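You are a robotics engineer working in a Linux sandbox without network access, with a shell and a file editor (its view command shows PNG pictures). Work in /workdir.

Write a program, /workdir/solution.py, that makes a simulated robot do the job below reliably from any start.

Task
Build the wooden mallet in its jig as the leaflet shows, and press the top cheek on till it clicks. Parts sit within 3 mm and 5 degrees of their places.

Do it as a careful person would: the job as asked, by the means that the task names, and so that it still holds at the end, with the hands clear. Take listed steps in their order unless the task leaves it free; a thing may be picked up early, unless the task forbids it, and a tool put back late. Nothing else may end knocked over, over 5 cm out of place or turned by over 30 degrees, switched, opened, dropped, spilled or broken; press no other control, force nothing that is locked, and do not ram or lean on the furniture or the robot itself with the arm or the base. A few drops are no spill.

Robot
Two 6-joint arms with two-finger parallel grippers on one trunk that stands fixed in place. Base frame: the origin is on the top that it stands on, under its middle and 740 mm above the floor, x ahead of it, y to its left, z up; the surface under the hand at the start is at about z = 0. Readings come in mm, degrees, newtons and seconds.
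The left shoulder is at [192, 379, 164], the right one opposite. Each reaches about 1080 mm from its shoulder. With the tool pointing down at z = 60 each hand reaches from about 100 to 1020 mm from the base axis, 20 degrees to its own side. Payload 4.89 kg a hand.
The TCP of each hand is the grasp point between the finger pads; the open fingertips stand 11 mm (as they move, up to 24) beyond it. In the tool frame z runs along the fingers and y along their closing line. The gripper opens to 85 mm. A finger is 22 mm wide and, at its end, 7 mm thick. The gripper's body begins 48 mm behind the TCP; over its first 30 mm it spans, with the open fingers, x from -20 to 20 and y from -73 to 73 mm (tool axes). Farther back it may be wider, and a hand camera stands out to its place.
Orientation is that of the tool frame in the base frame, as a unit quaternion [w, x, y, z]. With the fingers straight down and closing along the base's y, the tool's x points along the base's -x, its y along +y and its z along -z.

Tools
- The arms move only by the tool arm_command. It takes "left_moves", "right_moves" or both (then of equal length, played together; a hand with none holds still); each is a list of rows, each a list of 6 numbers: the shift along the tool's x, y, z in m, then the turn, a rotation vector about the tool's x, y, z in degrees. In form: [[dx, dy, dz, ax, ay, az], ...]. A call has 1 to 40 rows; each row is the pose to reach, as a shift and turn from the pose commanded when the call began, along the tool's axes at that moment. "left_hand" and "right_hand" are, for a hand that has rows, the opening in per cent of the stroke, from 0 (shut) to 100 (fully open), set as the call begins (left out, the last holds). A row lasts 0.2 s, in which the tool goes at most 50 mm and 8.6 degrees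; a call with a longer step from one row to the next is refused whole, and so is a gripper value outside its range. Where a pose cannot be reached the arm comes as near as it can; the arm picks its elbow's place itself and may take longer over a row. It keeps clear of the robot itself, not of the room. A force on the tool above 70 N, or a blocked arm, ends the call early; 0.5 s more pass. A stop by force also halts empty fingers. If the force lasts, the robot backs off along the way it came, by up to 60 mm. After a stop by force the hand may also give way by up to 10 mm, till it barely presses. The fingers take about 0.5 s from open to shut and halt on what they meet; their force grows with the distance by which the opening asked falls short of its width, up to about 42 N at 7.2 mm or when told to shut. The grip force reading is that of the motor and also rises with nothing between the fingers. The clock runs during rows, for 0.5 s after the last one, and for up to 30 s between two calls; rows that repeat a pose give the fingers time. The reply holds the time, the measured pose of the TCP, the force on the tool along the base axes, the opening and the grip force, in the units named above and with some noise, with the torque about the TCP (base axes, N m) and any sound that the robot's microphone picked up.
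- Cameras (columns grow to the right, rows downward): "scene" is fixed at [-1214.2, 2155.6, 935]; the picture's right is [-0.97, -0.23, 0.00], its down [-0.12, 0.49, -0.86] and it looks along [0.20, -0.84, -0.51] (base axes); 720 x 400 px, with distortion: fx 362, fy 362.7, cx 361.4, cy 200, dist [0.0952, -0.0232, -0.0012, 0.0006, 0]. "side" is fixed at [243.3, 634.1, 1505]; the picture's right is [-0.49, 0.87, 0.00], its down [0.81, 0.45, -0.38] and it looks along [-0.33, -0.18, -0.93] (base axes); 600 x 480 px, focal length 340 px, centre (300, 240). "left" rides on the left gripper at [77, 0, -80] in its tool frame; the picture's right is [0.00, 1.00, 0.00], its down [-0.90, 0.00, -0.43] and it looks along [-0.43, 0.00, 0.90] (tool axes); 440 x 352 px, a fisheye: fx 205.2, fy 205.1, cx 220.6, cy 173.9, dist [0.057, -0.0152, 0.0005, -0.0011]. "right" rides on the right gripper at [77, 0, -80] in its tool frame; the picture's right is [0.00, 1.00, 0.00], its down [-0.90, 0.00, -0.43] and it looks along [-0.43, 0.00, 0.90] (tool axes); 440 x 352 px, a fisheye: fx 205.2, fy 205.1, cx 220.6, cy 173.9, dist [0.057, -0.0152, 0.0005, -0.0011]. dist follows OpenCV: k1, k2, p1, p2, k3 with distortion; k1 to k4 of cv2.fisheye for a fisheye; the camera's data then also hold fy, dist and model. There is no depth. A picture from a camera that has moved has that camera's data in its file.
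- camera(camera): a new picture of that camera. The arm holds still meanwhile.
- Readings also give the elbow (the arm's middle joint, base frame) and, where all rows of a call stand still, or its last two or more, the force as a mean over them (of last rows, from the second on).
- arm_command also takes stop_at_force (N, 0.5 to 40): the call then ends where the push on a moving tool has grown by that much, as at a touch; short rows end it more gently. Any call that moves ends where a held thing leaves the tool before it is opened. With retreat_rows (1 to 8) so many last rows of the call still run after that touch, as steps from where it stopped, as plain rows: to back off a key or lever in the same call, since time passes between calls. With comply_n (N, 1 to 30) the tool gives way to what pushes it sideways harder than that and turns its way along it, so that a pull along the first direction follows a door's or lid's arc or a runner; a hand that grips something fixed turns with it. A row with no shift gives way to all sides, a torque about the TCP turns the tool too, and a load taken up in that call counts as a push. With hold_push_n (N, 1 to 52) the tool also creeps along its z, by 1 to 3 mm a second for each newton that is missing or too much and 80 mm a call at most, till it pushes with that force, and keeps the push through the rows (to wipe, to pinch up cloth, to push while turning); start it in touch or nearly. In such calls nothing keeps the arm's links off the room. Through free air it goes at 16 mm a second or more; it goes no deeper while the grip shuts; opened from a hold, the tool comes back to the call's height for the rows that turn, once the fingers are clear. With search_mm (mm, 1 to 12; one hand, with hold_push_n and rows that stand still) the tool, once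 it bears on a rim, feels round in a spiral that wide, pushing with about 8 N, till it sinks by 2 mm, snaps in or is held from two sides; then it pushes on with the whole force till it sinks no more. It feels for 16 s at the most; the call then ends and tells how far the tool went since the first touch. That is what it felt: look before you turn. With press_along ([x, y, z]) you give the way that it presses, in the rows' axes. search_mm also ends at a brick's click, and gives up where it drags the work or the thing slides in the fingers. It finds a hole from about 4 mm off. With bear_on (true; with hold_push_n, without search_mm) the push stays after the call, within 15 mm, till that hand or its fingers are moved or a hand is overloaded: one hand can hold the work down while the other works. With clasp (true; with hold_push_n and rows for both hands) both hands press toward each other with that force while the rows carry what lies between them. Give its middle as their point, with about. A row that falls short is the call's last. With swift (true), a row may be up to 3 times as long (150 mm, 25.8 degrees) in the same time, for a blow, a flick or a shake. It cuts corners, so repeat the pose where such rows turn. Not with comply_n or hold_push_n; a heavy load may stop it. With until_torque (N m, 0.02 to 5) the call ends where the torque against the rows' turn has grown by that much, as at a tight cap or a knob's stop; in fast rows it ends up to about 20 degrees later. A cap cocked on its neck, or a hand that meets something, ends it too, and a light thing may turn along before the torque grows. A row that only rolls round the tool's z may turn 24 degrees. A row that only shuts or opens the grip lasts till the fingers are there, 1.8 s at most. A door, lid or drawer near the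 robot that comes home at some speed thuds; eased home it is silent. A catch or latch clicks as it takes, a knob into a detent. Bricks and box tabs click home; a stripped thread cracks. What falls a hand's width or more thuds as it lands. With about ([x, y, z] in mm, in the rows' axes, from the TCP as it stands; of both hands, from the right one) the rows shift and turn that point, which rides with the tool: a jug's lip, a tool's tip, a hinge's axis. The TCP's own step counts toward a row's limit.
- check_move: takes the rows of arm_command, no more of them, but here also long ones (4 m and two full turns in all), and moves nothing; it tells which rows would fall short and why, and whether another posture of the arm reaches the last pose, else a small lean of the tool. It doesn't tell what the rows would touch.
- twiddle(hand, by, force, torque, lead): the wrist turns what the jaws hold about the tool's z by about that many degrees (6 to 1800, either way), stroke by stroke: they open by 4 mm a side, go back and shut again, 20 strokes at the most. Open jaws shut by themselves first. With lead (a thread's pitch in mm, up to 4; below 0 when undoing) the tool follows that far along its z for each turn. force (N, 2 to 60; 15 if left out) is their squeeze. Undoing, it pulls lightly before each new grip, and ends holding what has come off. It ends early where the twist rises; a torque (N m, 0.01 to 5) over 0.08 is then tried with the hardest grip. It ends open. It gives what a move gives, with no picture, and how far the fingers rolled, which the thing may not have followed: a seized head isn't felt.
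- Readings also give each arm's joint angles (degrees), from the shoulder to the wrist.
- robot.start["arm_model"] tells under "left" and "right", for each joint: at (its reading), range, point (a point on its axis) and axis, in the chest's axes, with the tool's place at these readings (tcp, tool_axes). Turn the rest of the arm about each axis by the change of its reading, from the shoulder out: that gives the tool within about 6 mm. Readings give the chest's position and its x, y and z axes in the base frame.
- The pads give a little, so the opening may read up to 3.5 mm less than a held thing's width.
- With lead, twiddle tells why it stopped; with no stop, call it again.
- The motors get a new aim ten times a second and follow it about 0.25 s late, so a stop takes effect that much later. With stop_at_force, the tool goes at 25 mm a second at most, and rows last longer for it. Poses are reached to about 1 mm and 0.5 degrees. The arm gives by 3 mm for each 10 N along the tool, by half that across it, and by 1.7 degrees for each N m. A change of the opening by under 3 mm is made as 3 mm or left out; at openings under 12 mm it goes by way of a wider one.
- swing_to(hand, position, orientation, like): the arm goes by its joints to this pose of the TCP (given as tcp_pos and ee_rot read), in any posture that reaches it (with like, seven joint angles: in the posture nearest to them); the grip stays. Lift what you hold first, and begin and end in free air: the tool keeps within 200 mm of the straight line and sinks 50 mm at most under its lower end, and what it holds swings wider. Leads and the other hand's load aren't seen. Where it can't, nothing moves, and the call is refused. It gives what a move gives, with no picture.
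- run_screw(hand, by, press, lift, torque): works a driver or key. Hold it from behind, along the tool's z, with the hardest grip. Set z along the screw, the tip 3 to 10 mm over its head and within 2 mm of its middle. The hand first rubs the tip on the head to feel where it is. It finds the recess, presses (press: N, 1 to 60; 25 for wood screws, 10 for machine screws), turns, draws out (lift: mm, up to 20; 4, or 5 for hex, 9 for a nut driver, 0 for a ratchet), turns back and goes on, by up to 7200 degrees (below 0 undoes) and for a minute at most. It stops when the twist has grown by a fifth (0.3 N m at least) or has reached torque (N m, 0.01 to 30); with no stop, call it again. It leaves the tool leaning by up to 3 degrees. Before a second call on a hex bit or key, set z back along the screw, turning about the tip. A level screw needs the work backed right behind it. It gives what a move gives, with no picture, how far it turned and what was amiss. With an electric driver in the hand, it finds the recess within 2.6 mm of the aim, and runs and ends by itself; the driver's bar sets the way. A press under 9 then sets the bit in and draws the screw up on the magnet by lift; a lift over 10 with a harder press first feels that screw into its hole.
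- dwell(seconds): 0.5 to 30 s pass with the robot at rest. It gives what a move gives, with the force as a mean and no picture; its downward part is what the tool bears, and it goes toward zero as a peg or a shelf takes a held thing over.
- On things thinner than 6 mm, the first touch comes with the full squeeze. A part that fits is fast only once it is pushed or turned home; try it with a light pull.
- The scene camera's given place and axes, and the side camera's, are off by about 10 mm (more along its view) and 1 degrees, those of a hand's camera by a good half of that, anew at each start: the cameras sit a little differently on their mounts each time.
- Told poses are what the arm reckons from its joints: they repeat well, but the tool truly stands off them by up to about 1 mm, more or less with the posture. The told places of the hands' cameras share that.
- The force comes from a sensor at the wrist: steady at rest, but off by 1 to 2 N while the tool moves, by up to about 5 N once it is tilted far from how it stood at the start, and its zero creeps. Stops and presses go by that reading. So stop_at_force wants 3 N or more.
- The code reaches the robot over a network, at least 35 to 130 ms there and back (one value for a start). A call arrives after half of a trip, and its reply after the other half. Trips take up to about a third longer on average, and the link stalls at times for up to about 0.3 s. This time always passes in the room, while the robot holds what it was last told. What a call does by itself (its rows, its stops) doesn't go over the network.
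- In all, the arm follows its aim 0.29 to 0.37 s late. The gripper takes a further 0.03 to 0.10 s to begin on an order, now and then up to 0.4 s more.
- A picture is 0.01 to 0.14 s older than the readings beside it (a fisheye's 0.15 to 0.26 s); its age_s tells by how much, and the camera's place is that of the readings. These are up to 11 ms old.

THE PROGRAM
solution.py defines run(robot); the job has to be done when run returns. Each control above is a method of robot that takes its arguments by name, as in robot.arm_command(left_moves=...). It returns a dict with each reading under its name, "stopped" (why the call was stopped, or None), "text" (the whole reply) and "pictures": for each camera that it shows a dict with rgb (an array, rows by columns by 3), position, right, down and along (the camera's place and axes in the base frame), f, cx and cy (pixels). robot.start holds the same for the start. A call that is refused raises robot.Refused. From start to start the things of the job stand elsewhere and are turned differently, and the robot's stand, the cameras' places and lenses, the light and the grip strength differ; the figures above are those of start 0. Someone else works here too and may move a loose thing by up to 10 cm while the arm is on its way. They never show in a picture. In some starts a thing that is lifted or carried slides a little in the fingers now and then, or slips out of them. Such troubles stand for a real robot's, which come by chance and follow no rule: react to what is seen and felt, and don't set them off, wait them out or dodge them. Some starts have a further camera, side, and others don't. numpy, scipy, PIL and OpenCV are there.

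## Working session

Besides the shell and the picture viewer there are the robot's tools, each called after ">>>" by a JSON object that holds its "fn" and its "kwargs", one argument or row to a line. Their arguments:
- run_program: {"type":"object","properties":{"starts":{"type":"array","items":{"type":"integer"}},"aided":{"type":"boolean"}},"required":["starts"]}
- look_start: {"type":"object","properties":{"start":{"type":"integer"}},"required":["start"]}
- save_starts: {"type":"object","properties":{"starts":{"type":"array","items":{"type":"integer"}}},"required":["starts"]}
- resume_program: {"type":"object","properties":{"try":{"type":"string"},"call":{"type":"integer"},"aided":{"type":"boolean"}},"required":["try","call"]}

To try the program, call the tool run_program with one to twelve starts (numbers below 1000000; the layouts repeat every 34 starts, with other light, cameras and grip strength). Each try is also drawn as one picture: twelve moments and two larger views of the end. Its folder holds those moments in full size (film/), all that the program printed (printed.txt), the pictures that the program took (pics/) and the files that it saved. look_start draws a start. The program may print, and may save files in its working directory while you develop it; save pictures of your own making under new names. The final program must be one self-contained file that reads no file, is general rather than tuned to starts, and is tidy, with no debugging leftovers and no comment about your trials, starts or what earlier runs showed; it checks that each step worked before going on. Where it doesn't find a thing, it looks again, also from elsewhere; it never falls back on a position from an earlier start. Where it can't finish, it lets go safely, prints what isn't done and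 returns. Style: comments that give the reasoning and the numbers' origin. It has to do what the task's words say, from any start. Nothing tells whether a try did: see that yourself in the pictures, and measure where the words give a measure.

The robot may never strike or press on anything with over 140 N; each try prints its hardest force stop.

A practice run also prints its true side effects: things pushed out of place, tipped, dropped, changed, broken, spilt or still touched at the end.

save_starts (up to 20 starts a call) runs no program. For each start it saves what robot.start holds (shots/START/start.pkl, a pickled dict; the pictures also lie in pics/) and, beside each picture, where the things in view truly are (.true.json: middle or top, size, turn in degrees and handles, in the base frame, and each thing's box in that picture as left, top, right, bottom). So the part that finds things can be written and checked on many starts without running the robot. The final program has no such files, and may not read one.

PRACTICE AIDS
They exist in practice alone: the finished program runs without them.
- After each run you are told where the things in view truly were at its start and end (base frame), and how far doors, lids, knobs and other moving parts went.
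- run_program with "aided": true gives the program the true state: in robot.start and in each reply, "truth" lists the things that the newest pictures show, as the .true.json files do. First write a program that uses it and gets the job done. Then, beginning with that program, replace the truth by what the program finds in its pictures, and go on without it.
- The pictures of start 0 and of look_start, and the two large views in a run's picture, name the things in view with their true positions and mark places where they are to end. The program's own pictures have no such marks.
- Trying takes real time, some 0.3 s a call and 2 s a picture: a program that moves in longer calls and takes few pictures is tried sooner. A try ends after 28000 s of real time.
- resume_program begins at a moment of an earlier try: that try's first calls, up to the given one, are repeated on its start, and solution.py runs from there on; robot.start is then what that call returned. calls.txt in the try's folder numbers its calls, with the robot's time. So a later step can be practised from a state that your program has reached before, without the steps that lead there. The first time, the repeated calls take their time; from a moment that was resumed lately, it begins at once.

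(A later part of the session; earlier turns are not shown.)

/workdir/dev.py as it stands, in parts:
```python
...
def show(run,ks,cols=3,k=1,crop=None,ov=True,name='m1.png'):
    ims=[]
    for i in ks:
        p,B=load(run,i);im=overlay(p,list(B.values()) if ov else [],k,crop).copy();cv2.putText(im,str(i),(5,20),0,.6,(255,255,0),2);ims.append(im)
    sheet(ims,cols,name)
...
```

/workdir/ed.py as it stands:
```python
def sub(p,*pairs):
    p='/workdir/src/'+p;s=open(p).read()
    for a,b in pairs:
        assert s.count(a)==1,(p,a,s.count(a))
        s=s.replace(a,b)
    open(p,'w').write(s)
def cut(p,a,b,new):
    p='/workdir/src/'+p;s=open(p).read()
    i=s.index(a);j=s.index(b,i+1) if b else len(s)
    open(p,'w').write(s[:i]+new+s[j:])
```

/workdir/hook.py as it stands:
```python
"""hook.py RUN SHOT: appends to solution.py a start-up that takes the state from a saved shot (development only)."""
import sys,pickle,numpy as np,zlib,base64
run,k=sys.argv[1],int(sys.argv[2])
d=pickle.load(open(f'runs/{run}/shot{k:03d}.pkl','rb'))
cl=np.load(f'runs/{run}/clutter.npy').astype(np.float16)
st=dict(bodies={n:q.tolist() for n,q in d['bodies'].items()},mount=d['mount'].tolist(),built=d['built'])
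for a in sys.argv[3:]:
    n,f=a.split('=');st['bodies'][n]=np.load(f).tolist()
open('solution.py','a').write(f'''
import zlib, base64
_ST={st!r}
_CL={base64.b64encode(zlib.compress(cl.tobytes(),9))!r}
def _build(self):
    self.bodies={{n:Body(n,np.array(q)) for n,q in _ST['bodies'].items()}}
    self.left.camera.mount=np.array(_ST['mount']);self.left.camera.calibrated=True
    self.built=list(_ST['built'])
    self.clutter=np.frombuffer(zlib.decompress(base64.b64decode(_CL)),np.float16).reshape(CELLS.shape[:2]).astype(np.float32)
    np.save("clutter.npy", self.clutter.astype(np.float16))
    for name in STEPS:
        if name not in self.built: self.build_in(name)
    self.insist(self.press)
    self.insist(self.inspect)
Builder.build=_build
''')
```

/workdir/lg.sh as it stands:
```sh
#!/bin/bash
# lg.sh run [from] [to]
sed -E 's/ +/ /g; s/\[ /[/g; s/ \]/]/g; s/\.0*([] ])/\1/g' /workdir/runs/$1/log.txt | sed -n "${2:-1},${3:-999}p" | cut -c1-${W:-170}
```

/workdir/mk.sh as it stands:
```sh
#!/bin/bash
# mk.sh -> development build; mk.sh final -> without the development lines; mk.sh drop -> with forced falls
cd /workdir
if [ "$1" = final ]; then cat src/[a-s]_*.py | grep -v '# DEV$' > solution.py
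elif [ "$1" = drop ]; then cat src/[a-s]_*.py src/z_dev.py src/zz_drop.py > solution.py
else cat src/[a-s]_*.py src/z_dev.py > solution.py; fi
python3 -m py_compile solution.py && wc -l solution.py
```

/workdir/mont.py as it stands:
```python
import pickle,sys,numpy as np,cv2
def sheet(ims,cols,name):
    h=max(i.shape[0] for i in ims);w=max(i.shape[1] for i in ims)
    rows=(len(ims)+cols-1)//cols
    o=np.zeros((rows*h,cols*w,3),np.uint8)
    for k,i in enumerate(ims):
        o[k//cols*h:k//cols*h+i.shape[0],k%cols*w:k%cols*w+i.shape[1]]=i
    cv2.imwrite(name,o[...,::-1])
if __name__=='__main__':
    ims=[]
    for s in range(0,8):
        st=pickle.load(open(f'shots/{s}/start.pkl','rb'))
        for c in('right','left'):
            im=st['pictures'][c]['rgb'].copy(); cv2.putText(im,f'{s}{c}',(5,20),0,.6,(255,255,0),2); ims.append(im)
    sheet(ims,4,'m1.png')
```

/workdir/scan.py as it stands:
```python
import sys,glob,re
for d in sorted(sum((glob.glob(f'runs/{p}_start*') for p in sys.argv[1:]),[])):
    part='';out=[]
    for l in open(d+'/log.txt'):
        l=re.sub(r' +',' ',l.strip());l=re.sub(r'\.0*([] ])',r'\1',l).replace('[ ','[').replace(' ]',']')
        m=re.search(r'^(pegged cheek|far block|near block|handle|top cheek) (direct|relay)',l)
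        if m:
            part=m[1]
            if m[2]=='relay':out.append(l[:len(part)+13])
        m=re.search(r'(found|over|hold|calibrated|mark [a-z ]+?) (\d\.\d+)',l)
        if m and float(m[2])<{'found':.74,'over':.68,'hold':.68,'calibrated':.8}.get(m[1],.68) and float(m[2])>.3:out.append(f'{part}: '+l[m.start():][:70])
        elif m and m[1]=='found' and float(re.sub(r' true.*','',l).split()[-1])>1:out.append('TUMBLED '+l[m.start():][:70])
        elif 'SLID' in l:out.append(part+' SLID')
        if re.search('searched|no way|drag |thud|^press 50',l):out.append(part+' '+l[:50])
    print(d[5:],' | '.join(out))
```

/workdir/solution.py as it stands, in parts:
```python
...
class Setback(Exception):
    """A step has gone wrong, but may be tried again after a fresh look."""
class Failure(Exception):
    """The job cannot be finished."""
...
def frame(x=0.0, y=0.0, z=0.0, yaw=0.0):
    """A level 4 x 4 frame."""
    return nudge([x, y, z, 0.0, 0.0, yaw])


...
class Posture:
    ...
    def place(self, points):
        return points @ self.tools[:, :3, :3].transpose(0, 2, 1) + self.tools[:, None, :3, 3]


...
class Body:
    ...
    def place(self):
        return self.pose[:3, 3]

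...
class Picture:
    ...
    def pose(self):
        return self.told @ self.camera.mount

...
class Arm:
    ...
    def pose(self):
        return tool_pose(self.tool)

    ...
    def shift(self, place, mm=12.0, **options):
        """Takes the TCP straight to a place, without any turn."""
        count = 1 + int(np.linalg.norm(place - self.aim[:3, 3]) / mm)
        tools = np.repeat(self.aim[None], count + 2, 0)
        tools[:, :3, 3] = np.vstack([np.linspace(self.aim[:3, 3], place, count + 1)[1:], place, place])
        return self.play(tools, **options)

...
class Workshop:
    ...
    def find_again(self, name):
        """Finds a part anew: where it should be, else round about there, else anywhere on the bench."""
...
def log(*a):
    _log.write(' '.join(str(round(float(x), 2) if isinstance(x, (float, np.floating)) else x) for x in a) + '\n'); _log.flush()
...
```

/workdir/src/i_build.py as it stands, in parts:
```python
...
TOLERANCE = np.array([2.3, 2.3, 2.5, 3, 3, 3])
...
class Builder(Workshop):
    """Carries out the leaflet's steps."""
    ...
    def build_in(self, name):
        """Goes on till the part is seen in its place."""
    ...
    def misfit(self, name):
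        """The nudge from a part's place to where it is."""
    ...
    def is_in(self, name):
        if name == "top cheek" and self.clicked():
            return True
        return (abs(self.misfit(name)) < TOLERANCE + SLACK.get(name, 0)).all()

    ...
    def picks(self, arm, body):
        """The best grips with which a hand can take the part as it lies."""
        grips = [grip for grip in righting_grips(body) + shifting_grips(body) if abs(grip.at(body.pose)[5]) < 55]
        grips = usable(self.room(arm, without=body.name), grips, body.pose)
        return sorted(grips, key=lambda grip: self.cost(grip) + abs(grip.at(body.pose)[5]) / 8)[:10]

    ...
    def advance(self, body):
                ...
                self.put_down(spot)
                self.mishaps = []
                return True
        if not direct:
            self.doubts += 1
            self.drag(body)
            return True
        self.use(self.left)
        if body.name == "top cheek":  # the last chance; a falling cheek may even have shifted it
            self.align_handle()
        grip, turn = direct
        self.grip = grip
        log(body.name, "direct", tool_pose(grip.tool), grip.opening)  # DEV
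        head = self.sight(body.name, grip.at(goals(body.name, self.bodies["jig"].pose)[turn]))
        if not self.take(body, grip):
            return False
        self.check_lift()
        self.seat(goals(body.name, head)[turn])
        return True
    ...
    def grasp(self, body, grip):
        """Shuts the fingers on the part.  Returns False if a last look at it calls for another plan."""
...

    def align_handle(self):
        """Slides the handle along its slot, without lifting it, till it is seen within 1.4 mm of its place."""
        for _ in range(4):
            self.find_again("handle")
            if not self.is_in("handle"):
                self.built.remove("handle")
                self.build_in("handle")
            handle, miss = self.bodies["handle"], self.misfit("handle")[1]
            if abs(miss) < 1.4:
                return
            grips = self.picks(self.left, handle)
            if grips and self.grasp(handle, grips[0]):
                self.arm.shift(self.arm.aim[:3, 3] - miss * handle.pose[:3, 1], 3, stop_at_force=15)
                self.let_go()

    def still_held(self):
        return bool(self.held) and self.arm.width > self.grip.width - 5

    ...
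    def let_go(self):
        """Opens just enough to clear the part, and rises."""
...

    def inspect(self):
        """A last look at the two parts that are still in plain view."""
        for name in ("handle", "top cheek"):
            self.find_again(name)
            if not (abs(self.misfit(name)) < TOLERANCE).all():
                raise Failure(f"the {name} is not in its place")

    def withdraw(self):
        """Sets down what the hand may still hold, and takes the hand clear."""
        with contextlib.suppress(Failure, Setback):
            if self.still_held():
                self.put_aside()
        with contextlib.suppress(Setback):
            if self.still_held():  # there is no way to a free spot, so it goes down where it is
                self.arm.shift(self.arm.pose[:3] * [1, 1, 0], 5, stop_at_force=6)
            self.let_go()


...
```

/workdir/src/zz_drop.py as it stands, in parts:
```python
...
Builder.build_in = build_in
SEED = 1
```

>>> {"fn": "run_program", "kwargs": {
  "starts": [124,126,127,128,129,130,131,132,133,134,135]
}}

```text
start 124: the program ran to its end; ended at 489 s after 242 calls; force stops 0; side effects: none; picture: runs/026_start124/film.png
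truly, at the start (base frame, mm): pegged mallet cheek middle [226.0, 735.0, 25.0], turned -142.0 degrees; mallet core block middle [398.0, 739.0, 10.0], turned 61.0 degrees; mallet core block middle [328.0, 190.0, 10.0], turned -59.0 degrees; mallet handle middle [386.0, 497.0, 9.0], turned 96.0 degrees; smooth mallet cheek middle [163.0, 258.0, 10.0], turned 75.0 degrees; spindle knob middle [290.0, -245.0, 166.0], turned -90.0 degrees; drum washer middle [290.0, -245.0, 149.0], turned -90.0 degrees; new sanding sleeve middle [260.0, 75.0, 38.0], turned -90.0 degrees; worn sanding sleeve middle [290.0, -245.0, 106.0], turned -90.0 degrees; spindle sanding machine middle [291.0, -245.0, 85.0], turned -90.0 degrees; sander leaflet middle [599.0, -245.0, 133.0], turned -90.0 degrees
truly, at the end (base frame, mm): pegged mallet cheek middle [272.0, 565.0, 37.0], turned 90.0 degrees; mallet core block middle [312.0, 565.0, 41.0], turned -89.0 degrees; mallet core block middle [233.0, 565.0, 41.0], turned -91.0 degrees; mallet handle middle [271.0, 454.0, 40.0], turned -90.0 degrees; smooth mallet cheek middle [272.0, 565.0, 60.0], turned 90.0 degrees; spindle knob middle [290.0, -245.0, 166.0], turned -90.0 degrees; drum washer middle [290.0, -245.0, 149.0], turned -90.0 degrees; worn sanding sleeve middle [290.0, -245.0, 106.0], turned -90.0 degrees; mallet leaflet middle [600.0, 481.0, 133.0], turned -90.0 degrees; sander leaflet middle [599.0, -245.0, 133.0], turned -90.0 degrees; spindle sanding machine middle [291.0, -245.0, 85.0], turned -90.0 degrees
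far block: the arm did not get to its goal (stopped in row 8 (left hand): the held thing left the tool; the commanded pose is now the measured one)
far block: the arm did not get to its goal (stopped in row 10 (left hand): the held thing left the tool; the commanded pose is now the measured one)
The mallet is built, and its top cheek has clicked.

start 126: the program ran to its end; ended at 387 s after 201 calls; force stops 0; side effects: none; picture: runs/026_start126/film.png
truly, at the start (base frame, mm): pegged mallet cheek middle [230.0, 589.0, 25.0], turned -1.0 degrees; mallet core block middle [404.0, 562.0, 10.0], turned -134.0 degrees; mallet core block middle [350.0, 44.0, 10.0], turned -81.0 degrees; mallet handle middle [447.0, 284.0, 9.0], turned 74.0 degrees; smooth mallet cheek middle [150.0, 87.0, 10.0], turned 108.0 degrees; new sanding sleeve middle [260.0, -75.0, 38.0], turned -90.0 degrees; label feeder middle [301.0, 1150.0, 38.0], turned -90.0 degrees
truly, at the end (base frame, mm): pegged mallet cheek middle [273.0, 415.0, 37.0], turned -90.0 degrees; mallet core block middle [312.0, 416.0, 41.0], turned -90.0 degrees; mallet core block middle [233.0, 415.0, 41.0], turned -90.0 degrees; mallet handle middle [273.0, 302.0, 40.0], turned -90.0 degrees; smooth mallet cheek middle [273.0, 415.0, 60.0], turned 90.0 degrees; spindle knob middle [290.0, -395.0, 166.0], turned -90.0 degrees; drum washer middle [290.0, -395.0, 149.0], turned -90.0 degrees; worn sanding sleeve middle [290.0, -395.0, 106.0], turned -90.0 degrees; mallet leaflet middle [627.0, 292.0, 133.0], turned -93.0 degrees; sander leaflet middle [599.0, -395.0, 133.0], turned -90.0 degrees; spindle sanding machine middle [291.0, -395.0, 85.0], turned -90.0 degrees
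pegged cheek: it is not where it was
The mallet is built, and its top cheek has clicked.

start 127: the program ran to its end; ended at 399 s after 209 calls; force stops 0; side effects: none; picture: runs/026_start127/film.png
truly, at the start (base frame, mm): pegged mallet cheek middle [120.0, 731.0, 25.0], turned -75.0 degrees; mallet core block middle [334.0, 757.0, 10.0], turned -161.0 degrees; mallet core block middle [396.0, 212.0, 10.0], turned -91.0 degrees; mallet handle middle [380.0, 412.0, 9.0], turned -89.0 degrees; smooth mallet cheek middle [273.0, 167.0, 10.0], turned 127.0 degrees; mallet leaflet middle [566.0, 441.0, 133.0], turned -93.0 degrees; new sanding sleeve middle [260.0, 25.0, 38.0], turned -90.0 degrees; spindle knob middle [290.0, -295.0, 166.0], turned -90.0 degrees; drum washer middle [290.0, -295.0, 149.0], turned -90.0 degrees; sander leaflet middle [599.0, -295.0, 133.0], turned -90.0 degrees; worn sanding sleeve middle [290.0, -295.0, 106.0], turned -90.0 degrees; spindle sanding machine middle [291.0, -295.0, 85.0], turned -90.0 degrees
truly, at the end (base frame, mm): pegged mallet cheek middle [272.0, 515.0, 37.0], turned -90.0 degrees; mallet core block middle [312.0, 515.0, 41.0], turned -90.0 degrees; mallet core block middle [233.0, 515.0, 41.0], turned -90.0 degrees; mallet handle middle [273.0, 403.0, 40.0], turned -90.0 degrees; smooth mallet cheek middle [272.0, 515.0, 60.0], turned -89.0 degrees; spindle knob middle [290.0, -295.0, 166.0], turned -90.0 degrees; drum washer middle [290.0, -295.0, 149.0], turned -90.0 degrees; mallet leaflet middle [566.0, 441.0, 133.0], turned -93.0 degrees; worn sanding sleeve middle [290.0, -295.0, 106.0], turned -90.0 degrees; sander leaflet middle [599.0, -295.0, 133.0], turned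 -90.0 degrees; spindle sanding machine middle [291.0, -295.0, 85.0], turned -90.0 degrees
The mallet is built, and its top cheek has clicked.

start 128: the program ran to its end; ended at 557 s after 264 calls; force stops 0; side effects: none; picture: runs/026_start128/film.png
truly, at the start (base frame, mm): pegged mallet cheek middle [256.0, 748.0, 25.0], turned -88.0 degrees; mallet core block middle [392.0, 704.0, 10.0], turned -177.0 degrees; mallet core block middle [270.0, 154.0, 10.0], turned -98.0 degrees; mallet handle middle [412.0, 454.0, 9.0], turned -87.0 degrees; smooth mallet cheek middle [112.0, 247.0, 10.0], turned 110.0 degrees; mallet leaflet middle [564.0, 420.0, 133.0], turned -87.0 degrees; spindle knob middle [290.0, -245.0, 166.0], turned -90.0 degrees; new sanding sleeve middle [260.0, 75.0, 38.0], turned -90.0 degrees; drum washer middle [290.0, -245.0, 149.0], turned -90.0 degrees; sander leaflet middle [599.0, -245.0, 133.0], turned -90.0 degrees; worn sanding sleeve middle [290.0, -245.0, 106.0], turned -90.0 degrees; spindle sanding machine middle [291.0, -245.0, 85.0], turned -90.0 degrees
truly, at the end (base frame, mm): pegged mallet cheek middle [272.0, 565.0, 37.0], turned 90.0 degrees; mallet core block middle [311.0, 566.0, 41.0], turned -90.0 degrees; mallet core block middle [233.0, 566.0, 41.0], turned -90.0 degrees; mallet handle middle [272.0, 453.0, 40.0], turned -90.0 degrees; smooth mallet cheek middle [272.0, 565.0, 60.0], turned -90.0 degrees; spindle knob middle [290.0, -245.0, 166.0], turned -90.0 degrees; drum washer middle [290.0, -245.0, 149.0], turned -90.0 degrees; worn sanding sleeve middle [290.0, -245.0, 106.0], turned -90.0 degrees; mallet leaflet middle [564.0, 420.0, 133.0], turned -87.0 degrees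; sander leaflet middle [599.0, -245.0, 133.0], turned -90.0 degrees; spindle sanding machine middle [291.0, -245.0, 85.0], turned -90.0 degrees
far block: it is not where it was
The mallet is built, and its top cheek has clicked.

start 129: the program ran to its end; ended at 438 s after 229 calls; force stops 0; side effects: none; picture: runs/026_start129/film.png
truly, at the start (base frame, mm): pegged mallet cheek middle [174.0, 695.0, 25.0], turned 73.0 degrees; mallet core block middle [309.0, 780.0, 10.0], turned -124.0 degrees; mallet core block middle [438.0, 219.0, 10.0], turned -125.0 degrees; mallet handle middle [419.0, 476.0, 9.0], turned -86.0 degrees; smooth mallet cheek middle [253.0, 174.0, 10.0], turned -122.0 degrees; new sanding sleeve middle [260.0, 75.0, 38.0], turned -90.0 degrees; mallet leaflet middle [628.0, 421.0, 133.0], turned -90.0 degrees; spindle knob middle [290.0, -245.0, 166.0], turned -90.0 degrees; drum washer middle [290.0, -245.0, 149.0], turned -90.0 degrees; sander leaflet middle [599.0, -245.0, 133.0], turned -90.0 degrees; worn sanding sleeve middle [290.0, -245.0, 106.0], turned -90.0 degrees; spindle sanding machine middle [291.0, -245.0, 85.0], turned -90.0 degrees
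truly, at the end (base frame, mm): pegged mallet cheek middle [273.0, 565.0, 37.0], turned 90.0 degrees; mallet core block middle [312.0, 565.0, 41.0], turned -90.0 degrees; mallet core block middle [233.0, 565.0, 41.0], turned -90.0 degrees; mallet handle middle [273.0, 452.0, 40.0], turned -90.0 degrees; smooth mallet cheek middle [273.0, 565.0, 60.0], turned -90.0 degrees; spindle knob middle [290.0, -245.0, 166.0], turned -90.0 degrees; drum washer middle [290.0, -245.0, 149.0], turned -90.0 degrees; worn sanding sleeve middle [290.0, -245.0, 106.0], turned -90.0 degrees; sander leaflet middle [599.0, -245.0, 133.0], turned -90.0 degrees; spindle sanding machine middle [291.0, -245.0, 85.0], turned -90.0 degrees; mallet leaflet middle [628.0, 421.0, 133.0], turned -90.0 degrees
top cheek: it did not come up
The mallet is built, and its top cheek has clicked.

start 130: the program ran to its end; ended at 333 s after 184 calls; force stops 0; side effects: none; picture: runs/026_start130/film.png
truly, at the start (base frame, mm): pegged mallet cheek middle [191.0, 667.0, 25.0], turned -65.0 degrees; mallet core block middle [463.0, 718.0, 10.0], turned -9.0 degrees; mallet core block middle [397.0, 186.0, 10.0], turned -92.0 degrees; mallet handle middle [422.0, 483.0, 9.0], turned -95.0 degrees; smooth mallet cheek middle [291.0, 201.0, 10.0], turned 158.0 degrees; new sanding sleeve middle [260.0, 75.0, 38.0], turned -90.0 degrees; spindle knob middle [290.0, -245.0, 166.0], turned -90.0 degrees; drum washer middle [290.0, -245.0, 149.0], turned -90.0 degrees; worn sanding sleeve middle [290.0, -245.0, 106.0], turned -90.0 degrees; spindle sanding machine middle [291.0, -245.0, 85.0], turned -90.0 degrees; sander leaflet middle [599.0, -245.0, 133.0], turned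 -90.0 degrees
truly, at the end (base frame, mm): pegged mallet cheek middle [272.0, 566.0, 37.0], turned -90.0 degrees; mallet core block middle [312.0, 566.0, 41.0], turned -90.0 degrees; mallet core block middle [233.0, 566.0, 41.0], turned -90.0 degrees; mallet handle middle [272.0, 452.0, 40.0], turned -90.0 degrees; smooth mallet cheek middle [272.0, 566.0, 60.0], turned -90.0 degrees; spindle knob middle [290.0, -245.0, 166.0], turned -90.0 degrees; drum washer middle [290.0, -245.0, 149.0], turned -90.0 degrees; worn sanding sleeve middle [290.0, -245.0, 106.0], turned -90.0 degrees; mallet leaflet middle [569.0, 407.0, 133.0], turned -89.0 degrees; sander leaflet middle [599.0, -245.0, 133.0], turned -90.0 degrees; spindle sanding machine middle [291.0, -245.0, 85.0], turned -90.0 degrees
The mallet is built, and its top cheek has clicked.

start 131: the program ran to its end; ended at 423 s after 198 calls; force stops 0; side effects: none; picture: runs/026_start131/film.png
truly, at the start (base frame, mm): pegged mallet cheek middle [154.0, 680.0, 25.0], turned 53.0 degrees; mallet core block middle [337.0, 661.0, 10.0], turned 105.0 degrees; mallet core block middle [337.0, 187.0, 10.0], turned -121.0 degrees; mallet handle middle [415.0, 458.0, 9.0], turned -88.0 degrees; smooth mallet cheek middle [245.0, 199.0, 10.0], turned 172.0 degrees; new sanding sleeve middle [260.0, 75.0, 38.0], turned -90.0 degrees; spindle knob middle [290.0, -245.0, 166.0], turned -90.0 degrees; drum washer middle [290.0, -245.0, 149.0], turned -90.0 degrees; worn sanding sleeve middle [290.0, -245.0, 106.0], turned -90.0 degrees; spindle sanding machine middle [291.0, -245.0, 85.0], turned -90.0 degrees; sander leaflet middle [599.0, -245.0, 133.0], turned -90.0 degrees
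truly, at the end (base frame, mm): pegged mallet cheek middle [273.0, 566.0, 37.0], turned -90.0 degrees; mallet core block middle [312.0, 566.0, 41.0], turned -90.0 degrees; mallet core block middle [234.0, 566.0, 41.0], turned -90.0 degrees; mallet handle middle [272.0, 453.0, 40.0], turned -90.0 degrees; smooth mallet cheek middle [273.0, 566.0, 60.0], turned -90.0 degrees; spindle knob middle [290.0, -245.0, 166.0], turned -90.0 degrees; drum washer middle [290.0, -245.0, 149.0], turned -90.0 degrees; mallet leaflet middle [585.0, 479.0, 133.0], turned -82.0 degrees; worn sanding sleeve middle [290.0, -245.0, 106.0], turned -90.0 degrees; sander leaflet middle [599.0, -245.0, 133.0], turned -90.0 degrees; spindle sanding machine middle [291.0, -245.0, 85.0], turned -90.0 degrees
The mallet is built, and its top cheek has clicked.

start 132: the program ran to its end; ended at 337 s after 182 calls; force stops 0; side effects: none; picture: runs/026_start132/film.png
truly, at the start (base frame, mm): pegged mallet cheek middle [125.0, 684.0, 25.0], turned 49.0 degrees; mallet core block middle [256.0, 800.0, 10.0], turned -115.0 degrees; mallet core block middle [489.0, 249.0, 10.0], turned -107.0 degrees; mallet handle middle [385.0, 509.0, 9.0], turned -89.0 degrees; smooth mallet cheek middle [126.0, 217.0, 10.0], turned -147.0 degrees; new sanding sleeve middle [260.0, 75.0, 38.0], turned -90.0 degrees; spindle knob middle [290.0, -245.0, 166.0], turned -90.0 degrees; drum washer middle [290.0, -245.0, 149.0], turned -90.0 degrees; mallet leaflet middle [595.0, 547.0, 133.0], turned -96.0 degrees; sander leaflet middle [599.0, -245.0, 133.0], turned -90.0 degrees; worn sanding sleeve middle [290.0, -245.0, 106.0], turned -90.0 degrees
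truly, at the end (base frame, mm): pegged mallet cheek middle [272.0, 566.0, 37.0], turned 90.0 degrees; mallet core block middle [311.0, 566.0, 41.0], turned -90.0 degrees; mallet core block middle [233.0, 566.0, 41.0], turned -90.0 degrees; mallet handle middle [272.0, 453.0, 40.0], turned -90.0 degrees; smooth mallet cheek middle [272.0, 566.0, 60.0], turned -90.0 degrees; spindle knob middle [290.0, -245.0, 166.0], turned -90.0 degrees; drum washer middle [290.0, -245.0, 149.0], turned -90.0 degrees; mallet leaflet middle [595.0, 547.0, 133.0], turned -96.0 degrees; worn sanding sleeve middle [290.0, -245.0, 106.0], turned -90.0 degrees; sander leaflet middle [599.0, -245.0, 133.0], turned -90.0 degrees; spindle sanding machine middle [291.0, -245.0, 85.0], turned -90.0 degrees
The mallet is built, and its top cheek has clicked.

start 133: the program ran to its end; ended at 318 s after 182 calls; force stops 0; side effects: none; picture: runs/026_start133/film.png
truly, at the start (base frame, mm): pegged mallet cheek middle [350.0, 813.0, 25.0], turned -138.0 degrees; mallet core block middle [395.0, 682.0, 10.0], turned -83.0 degrees; mallet core block middle [359.0, 254.0, 10.0], turned -108.0 degrees; mallet handle middle [408.0, 473.0, 9.0], turned -94.0 degrees; smooth mallet cheek middle [207.0, 197.0, 10.0], turned -142.0 degrees; mallet leaflet middle [591.0, 406.0, 133.0], turned -94.0 degrees; new sanding sleeve middle [260.0, 75.0, 38.0], turned -90.0 degrees; spindle knob middle [290.0, -245.0, 166.0], turned -90.0 degrees; drum washer middle [290.0, -245.0, 149.0], turned -90.0 degrees; sander leaflet middle [599.0, -245.0, 133.0], turned -90.0 degrees; worn sanding sleeve middle [290.0, -245.0, 106.0], turned -90.0 degrees; spindle sanding machine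 middle [291.0, -245.0, 85.0], turned -90.0 degrees
truly, at the end (base frame, mm): pegged mallet cheek middle [272.0, 566.0, 37.0], turned -90.0 degrees; mallet core block middle [311.0, 566.0, 41.0], turned -90.0 degrees; mallet core block middle [232.0, 566.0, 41.0], turned -90.0 degrees; mallet handle middle [271.0, 452.0, 40.0], turned -90.0 degrees; smooth mallet cheek middle [272.0, 566.0, 60.0], turned -90.0 degrees; spindle knob middle [290.0, -245.0, 166.0], turned -90.0 degrees; drum washer middle [290.0, -245.0, 149.0], turned -90.0 degrees; worn sanding sleeve middle [290.0, -245.0, 106.0], turned -90.0 degrees; sander leaflet middle [599.0, -245.0, 133.0], turned -90.0 degrees; mallet leaflet middle [591.0, 406.0, 133.0], turned -94.0 degrees; spindle sanding machine middle [291.0, -245.0, 85.0], turned -90.0 degrees
The mallet is built, and its top cheek has clicked.

start 134: the program ran to its end; ended at 419 s after 226 calls; force stops 0; side effects: none; picture: runs/026_start134/film.png
truly, at the start (base frame, mm): pegged mallet cheek middle [234.0, 596.0, 25.0], turned 45.0 degrees; mallet core block middle [424.0, 694.0, 10.0], turned 146.0 degrees; mallet core block middle [416.0, 151.0, 10.0], turned -103.0 degrees; mallet handle middle [401.0, 418.0, 9.0], turned -74.0 degrees; smooth mallet cheek middle [192.0, 118.0, 10.0], turned -93.0 degrees; new sanding sleeve middle [260.0, -25.0, 38.0], turned -90.0 degrees; spindle knob middle [290.0, -345.0, 166.0], turned -90.0 degrees; drum washer middle [290.0, -345.0, 149.0], turned -90.0 degrees; worn sanding sleeve middle [290.0, -345.0, 106.0], turned -90.0 degrees
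truly, at the end (base frame, mm): pegged mallet cheek middle [272.0, 465.0, 37.0], turned -90.0 degrees; mallet core block middle [311.0, 464.0, 41.0], turned -90.0 degrees; mallet core block middle [233.0, 465.0, 41.0], turned -90.0 degrees; mallet handle middle [272.0, 352.0, 40.0], turned -90.0 degrees; smooth mallet cheek middle [272.0, 465.0, 60.0], turned -90.0 degrees; spindle knob middle [290.0, -345.0, 166.0], turned -90.0 degrees; drum washer middle [290.0, -345.0, 149.0], turned -90.0 degrees; worn sanding sleeve middle [290.0, -345.0, 106.0], turned -90.0 degrees; mallet leaflet middle [614.0, 368.0, 133.0], turned -93.0 degrees; sander leaflet middle [599.0, -345.0, 133.0], turned -90.0 degrees; spindle sanding machine middle [291.0, -345.0, 85.0], turned -90.0 degrees
near block: it is not where it was
The mallet is built, and its top cheek has clicked.

start 135: the program ran to its end; ended at 367 s after 186 calls; force stops 0; side effects: none; picture: runs/026_start135/film.png
truly, at the start (base frame, mm): pegged mallet cheek middle [93.0, 643.0, 25.0], turned 33.0 degrees; mallet core block middle [356.0, 727.0, 10.0], turned 119.0 degrees; mallet core block middle [417.0, 245.0, 10.0], turned -64.0 degrees; mallet handle middle [408.0, 469.0, 9.0], turned -99.0 degrees; smooth mallet cheek middle [335.0, 146.0, 10.0], turned -91.0 degrees; new sanding sleeve middle [260.0, 75.0, 38.0], turned -90.0 degrees; spindle knob middle [290.0, -245.0, 166.0], turned -90.0 degrees; sander leaflet middle [599.0, -245.0, 133.0], turned -90.0 degrees; drum washer middle [290.0, -245.0, 149.0], turned -90.0 degrees; worn sanding sleeve middle [290.0, -245.0, 106.0], turned -90.0 degrees; spindle sanding machine middle [291.0, -245.0, 85.0], turned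 -90.0 degrees; mallet leaflet middle [587.0, 493.0, 133.0], turned -91.0 degrees
truly, at the end (base frame, mm): pegged mallet cheek middle [273.0, 566.0, 37.0], turned -90.0 degrees; mallet core block middle [312.0, 565.0, 41.0], turned -90.0 degrees; mallet core block middle [233.0, 566.0, 41.0], turned -90.0 degrees; mallet handle middle [271.0, 452.0, 40.0], turned -90.0 degrees; smooth mallet cheek middle [273.0, 566.0, 60.0], turned 90.0 degrees; spindle knob middle [290.0, -245.0, 166.0], turned -90.0 degrees; drum washer middle [290.0, -245.0, 149.0], turned -90.0 degrees; mallet leaflet middle [587.0, 493.0, 133.0], turned -91.0 degrees; worn sanding sleeve middle [290.0, -245.0, 106.0], turned -90.0 degrees; sander leaflet middle [599.0, -245.0, 133.0], turned -90.0 degrees; spindle sanding machine middle [291.0, -245.0, 85.0], turned -90.0 degrees
The mallet is built, and its top cheek has clicked.
```

```bash
cd /workdir && python3 scan.py 026; W=150 ./lg.sh 026_start124 | grep -v "way \|gripped\|fresh\| hold 0.[89]" | sed -n '/handle direct/,$p'; for r in runs/02[456]*; do echo -n "${r: -3}: "; grep "misfit handle" $r/log.txt | tail -n +2| sed -E 's/.*\[ *//' | awk '{printf "%s ", $2}'; echo; done | paste - - - | column -t -s$'\t'
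```

```text
026_start124 far block searched [2.27 -0.45 2.01] [1.6 0.7 1.3] | handle SLID | top cheek searched [-0.01 -0.03 1.42] [0.4 -0.9 2.6]
026_start126 top cheek: mark near block 0.66 [226.32 414.8 31] -0.07
026_start127 pegged cheek searched [-0.04 -0.98 -0.5] [0.1 -0.1 2.5] | handle relay left [ | top cheek searched [-1.33 0.81 0.4] [-0.2 -0.8 1.5]
026_start128 pegged cheek: found 0.73 [271.16 564.71 12] 0.07 0.0 | near block relay left [ | top cheek relay right  | top cheek SLID
026_start129 near block SLID | handle searched [2.31 0.05 2.18] [-0.9 2.4 0.7]
026_start130 near block searched [0.15 0.72 -0.17] [0.5 0.1 0.7]
026_start131 top cheek: found 0.73 [272.74 565.15 50] -179.87 0.0
026_start132 
026_start133 
026_start134 near block relay left [ | top cheek searched [-1.24 -0.15 1.71] [1.2 0.9 1.6]
026_start135 
handle direct [0 8.92 29.2 90 30 0] 42.85
[53] mark far block 0.97 [317.45 564.16 31] 1.07
 mark near block 0.85 [227.58 564.62 31] -0.04
[54] over 0.92 [0.55 0.41 -0 0 0 0.02]
 down [0.28 0.02 -1.92] [0.12 0.29 0.03]
[59][60] again 0.86 2
 found 0.86 [271.91 453.28 31] -0.04 0 
 misfit handle [-0.4 1.26 0.01 -0 -0 -0.07]
 misfit top cheek [-108.84 -307.22 -49.98 -0 -0 -14.88]
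[61][62] again 0.88 2
 found 0.88 [271.89 453.42 31] -0.06 0 
 misfit handle [-0.42 1.39 0.01 -0 -0 -0.08]
 misfit handle [-0.42 1.39 0.01 -0 -0 -0.08]
top cheek direct [5.81 0 25.77 -0 25 0] 72.0
[63] mark far block 0.92 [317.97 564.2 31] 1.12
 mark near block 0.84 [226.87 564.89 31] -0.75
[64] over 0.94 [-0.41 -0.14 0 -0 -0 -0.32]
[68] hold 0.77 [-0.37 -0.05 0.4 0.04 -0.29 -0.05] 
 down [0.49 -0.13 9.82] [-0.03 0.15 -0.04]
 > 445.2 the left tool went since the first touch: [-0.1, 0.1, -8.3]
 > 445.2 stopped in row 2 (left hand): it sank and bears again, or is held from two sides; the commanded pose is now the measured one
 searched [-0.01 -0.03 1.42] [0.4 -0.9 2.6]
 down [0.19 0.07 1.42]
[69][70] again 0.78 2
 found 0.78 [272.85 564.15 50] -0.34 0 
 misfit top cheek [0.6 -0.87 0 -0 -0 -0.37]
touch [0 4 0] [0.32 -0.15 1.09 0.22 0.13 0.24] [-0.3 -1.2 3]
 > 470.4 heard: snap
press 30 [263.5 564.4 93.9 0.11 3.9 0.23] [-6.7 -7.8 30.6]
[71][72] again 0.88 2
 found 0.88 [272.09 454.08 31] -0.21 0 
 misfit handle [-0.22 2.05 0.01 -0 -0 -0.24]
[73][74] again 0.76 2
 found 0.76 [272.56 564.66 50] -0.18 0 
 misfit top cheek [0.31 -0.37 0 -0 -0 -0.21]
!! The mallet is built, and its top cheek has clicked.bash: column: command not found
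```

```bash
cd /workdir && for r in runs/02[456]*; do echo -n "${r: -3}: "; grep "misfit handle" $r/log.txt | tail -n +2| sed -E 's/.*\[ *//' | awk '{printf "%s ", $2}'; echo; done | paste - - -
```

```text
102: 0.54 0.53 0.53 0.61 	103: 0.16 0.03 0.03 -0.19 	104: 0.45 0.42 0.42 0.41 
105: 0.49 0.5 0.5 0.56 	106: 0.01 0.02 0.02 -0. -0. -0.27 	107: -0. -0.04 -0.04 0.68 
108: -0.09 -0.06 -0.06 0.38 	109: 0.96 1.03 1.03 0.98 	110: 0.56 0.64 0.64 0.49 
111: -0.46 -0.4 -0.4 -1.41 	112: -0.07 -0.19 -0.19 0.18 	113: -0.27 -0.38 -0.38 -0.31 
114: 1.09 1.06 1.06 1.39 	115: 0.33 0.31 0.31 0.65 	116: 1.24 1.23 1.23 1.03 
117: -0.82 -0.75 -0.75 -0.61 	118: -3.8 -3.72 -3.72 -0.69 -0.69 -0.66 -0.66 -0.46 	119: -1.04 -1.03 -1.03 -0.78 
120: 0.04 0.13 0.13 0.34 	121: -0.2 -0.23 -0.23 0.41 	122: -1.51 -1.42 -1.42 -0.7 -0.7 -0.75 
123: -0.62 -0.62 -0.62 -0.35 	124: -1.75 -1.67 -1.67 -0.37 -0.37 1.12 	125: 6.72 7.34 7.34 0.18 0.18 0.45 
124: 1.26 1.39 1.39 2.05 	126: -0.44 -0.51 -0.51 -0.88 	127: 23.64 -0.11 -0.12 -0.12 0.32 
128: 0.48 0.42 0.42 1.31 	129: -3.38 -3.5 -3.5 -0.45 -0.45 -0.39 -0.39 0.09 	130: 0.4 0.31 0.31 0.65 
131: 0.54 0.47 0.47 0.4 	132: 0.4 0.38 0.38 0.68 	133: -0.69 -0.63 -0.63 -0.28 
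134: -0.53 -0.51 -0.51 -0.51 	135: -0.75 -0.79 -0.79 -0.53 	
```

```bash
cd /workdir && cat > /tmp/e.py <<'E'
from ed import *
sub('i_build.py',
('''        if body.name == "top cheek":  # the last chance; a falling cheek may even have shifted it
            self.align_handle()
''','''        if body.name == "top cheek":  # the last chance to get at the handle; a falling cheek may even have shifted it
            self.find_again("handle")
            if not self.is_in("handle"):
                self.built.remove("handle")
                self.build_in("handle")
            self.align_handle(1.0)
'''))
cut('i_build.py','    def align_handle(self):','    def still_held(self):','''    def align_handle(self, allowed):
        """Slides the handle along its slot, without lifting it, till it is seen within so many mm of its place."""
        for _ in range(3):
            if not self.is_in("handle"):
                raise Setback("the handle is out of its slot")
            handle, miss = self.bodies["handle"], self.misfit("handle")[1]
            if abs(miss) < allowed:
                return
            grips = self.picks(self.left, handle)
            if grips and self.grasp(handle, grips[0]):
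                self.arm.shift(self.arm.aim[:3, 3] - miss * handle.pose[:3, 1], 3, stop_at_force=15)
                log("  slide", miss, self.arm.force)  # DEV
                self.let_go()
            self.find_again("handle")

''')
cut('i_build.py','    def inspect(self):','    def withdraw(self):','''    def inspect(self):
        """A last look at the two parts that are still in plain view.  The pressing can shift the handle a little."""
        for name in ("handle", "top cheek"):
            self.find_again(name)
        self.align_handle(1.7)
        for name in ("handle", "top cheek"):
            if not (abs(self.misfit(name)) < TOLERANCE).all():
                raise Failure(f"the {name} is not in its place")

''')
E
./py /tmp/e.py && ./mk.sh && tail -12 runs/026_start124/calls.txt && python3 hook.py 026_start124 71 && cat >> solution.py <<'E'
_b2=Builder.build
def _b3(self):
    self.press=lambda: None; self.clicked=lambda: True
    _ST['bodies']['handle']=frame(272,453,31).tolist()
    _b2(self)
Builder.build=_b3
E
```

```text
1949 solution.py
231 470.4 s arm_command
232 472.8 s arm_command
233 474.4 s arm_command
234 477.1 s arm_command
235 477.2 s camera
236 480.8 s arm_command
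237 480.9 s camera
238 482.4 s arm_command
239 485.1 s arm_command
240 485.3 s camera
241 489.0 s arm_command
242 489.1 s camera
```

>>> {"fn": "resume_program", "kwargs": {
  "try": "026_start124",
  "call": 242
}}

```text
start 124: the program ran to its end; ended at 535 s after 25 calls; force stops 0; side effects: none; picture: runs/027_start124/film.png
truly, at the start (base frame, mm): pegged mallet cheek middle [226.0, 735.0, 25.0], turned -142.0 degrees; mallet core block middle [398.0, 739.0, 10.0], turned 61.0 degrees; mallet core block middle [328.0, 190.0, 10.0], turned -59.0 degrees; mallet handle middle [386.0, 497.0, 9.0], turned 96.0 degrees; smooth mallet cheek middle [163.0, 258.0, 10.0], turned 75.0 degrees; spindle knob middle [290.0, -245.0, 166.0], turned -90.0 degrees; drum washer middle [290.0, -245.0, 149.0], turned -90.0 degrees; new sanding sleeve middle [260.0, 75.0, 38.0], turned -90.0 degrees; worn sanding sleeve middle [290.0, -245.0, 106.0], turned -90.0 degrees; spindle sanding machine middle [291.0, -245.0, 85.0], turned -90.0 degrees; sander leaflet middle [599.0, -245.0, 133.0], turned -90.0 degrees
truly, at the end (base frame, mm): pegged mallet cheek middle [272.0, 565.0, 37.0], turned 90.0 degrees; mallet core block middle [312.0, 565.0, 41.0], turned -89.0 degrees; mallet core block middle [233.0, 565.0, 41.0], turned -91.0 degrees; mallet handle middle [272.0, 452.0, 40.0], turned -90.0 degrees; smooth mallet cheek middle [272.0, 565.0, 60.0], turned 90.0 degrees; spindle knob middle [290.0, -245.0, 166.0], turned -90.0 degrees; drum washer middle [290.0, -245.0, 149.0], turned -90.0 degrees; mallet leaflet middle [600.0, 481.0, 133.0], turned -90.0 degrees; worn sanding sleeve middle [290.0, -245.0, 106.0], turned -90.0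 degrees; sander leaflet middle [599.0, -245.0, 133.0], turned -90.0 degrees; spindle sanding machine middle [291.0, -245.0, 85.0], turned -90.0 degrees
The mallet is built, and its top cheek has clicked.
```

```bash
cd /workdir && W=150 ./lg.sh 027_start124; cat > /tmp/a.py <<'E'
from dev import *
n=len(glob.glob('runs/027_start124/shot*.pkl'))
show('027_start124',range(n-6,n),3,1,ov=False)
E
./py /tmp/a.py
```

```text
[0][1] again 0.85 2
 found 0.85 [272.04 453.98 31] -0.19 0 
[2][3] again 0.78 2
 found 0.78 [272.62 564.72 50] -0.11 0 
 misfit handle [-0.26 1.95 0.01 -0 -0 -0.22]
 misfit handle [-0.26 1.95 0.01 -0 -0 -0.22]
[4] over 0.89 [-0.23 0.22 -0 0 -0 -0.12]
 gripped -0.05 [1.2 0 0.3] [0.34 -0.52 0.3 0.17 -0.08 -0.12]
 slide 1.95 [1.6 0.3 0.1]
[5][6] again 0.87 2
 found 0.87 [272.22 452.49 31] -0.08 0 
 misfit handle [-0.09 0.46 0.01 -0 -0 -0.11]
 misfit handle [-0.09 0.46 0.01 -0 -0 -0.11]
 misfit handle [-0.09 0.46 0.01 -0 -0 -0.11]
 misfit top cheek [0.37 -0.3 0 -0 -0 -0.14]
!! The mallet is built, and its top cheek has clicked.
```

View /workdir/m1.png

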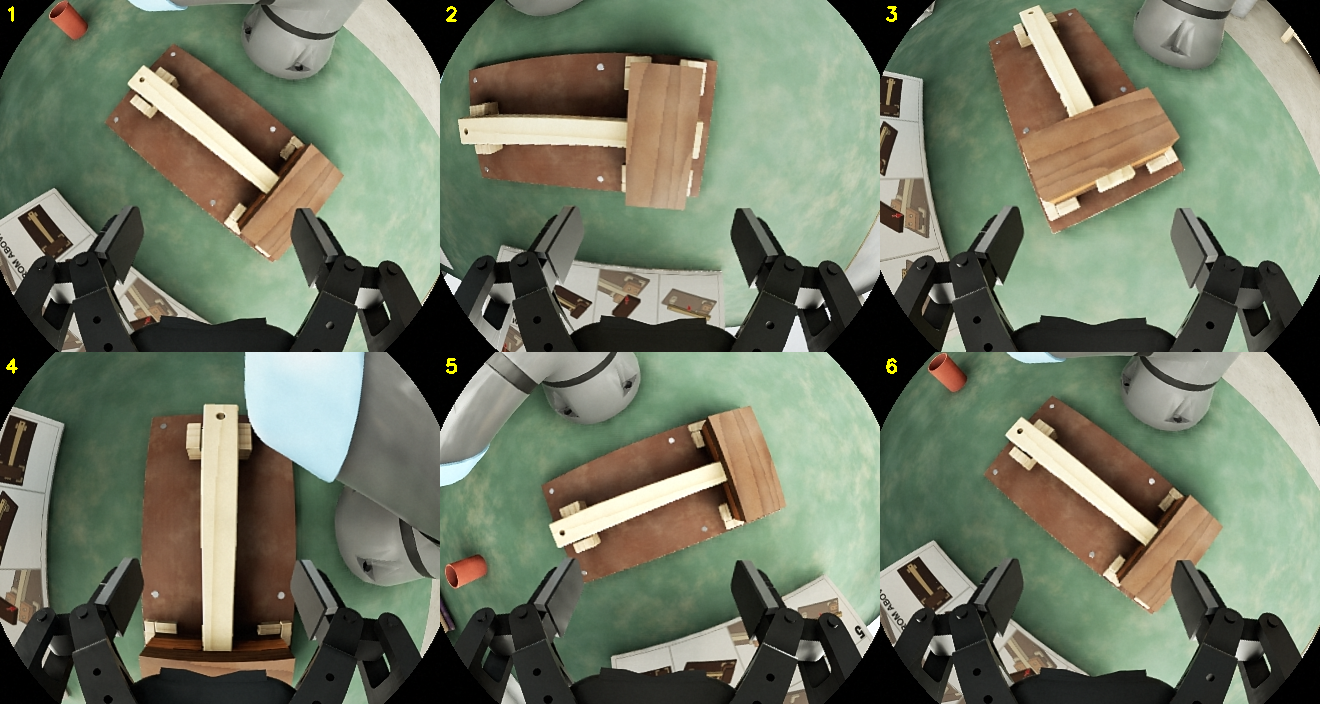

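```bash
cd /workdir && sed -i 's/^SEED = 1/SEED = 2/' src/zz_drop.py && ./mk.sh drop
```

```text
1993 solution.py
```

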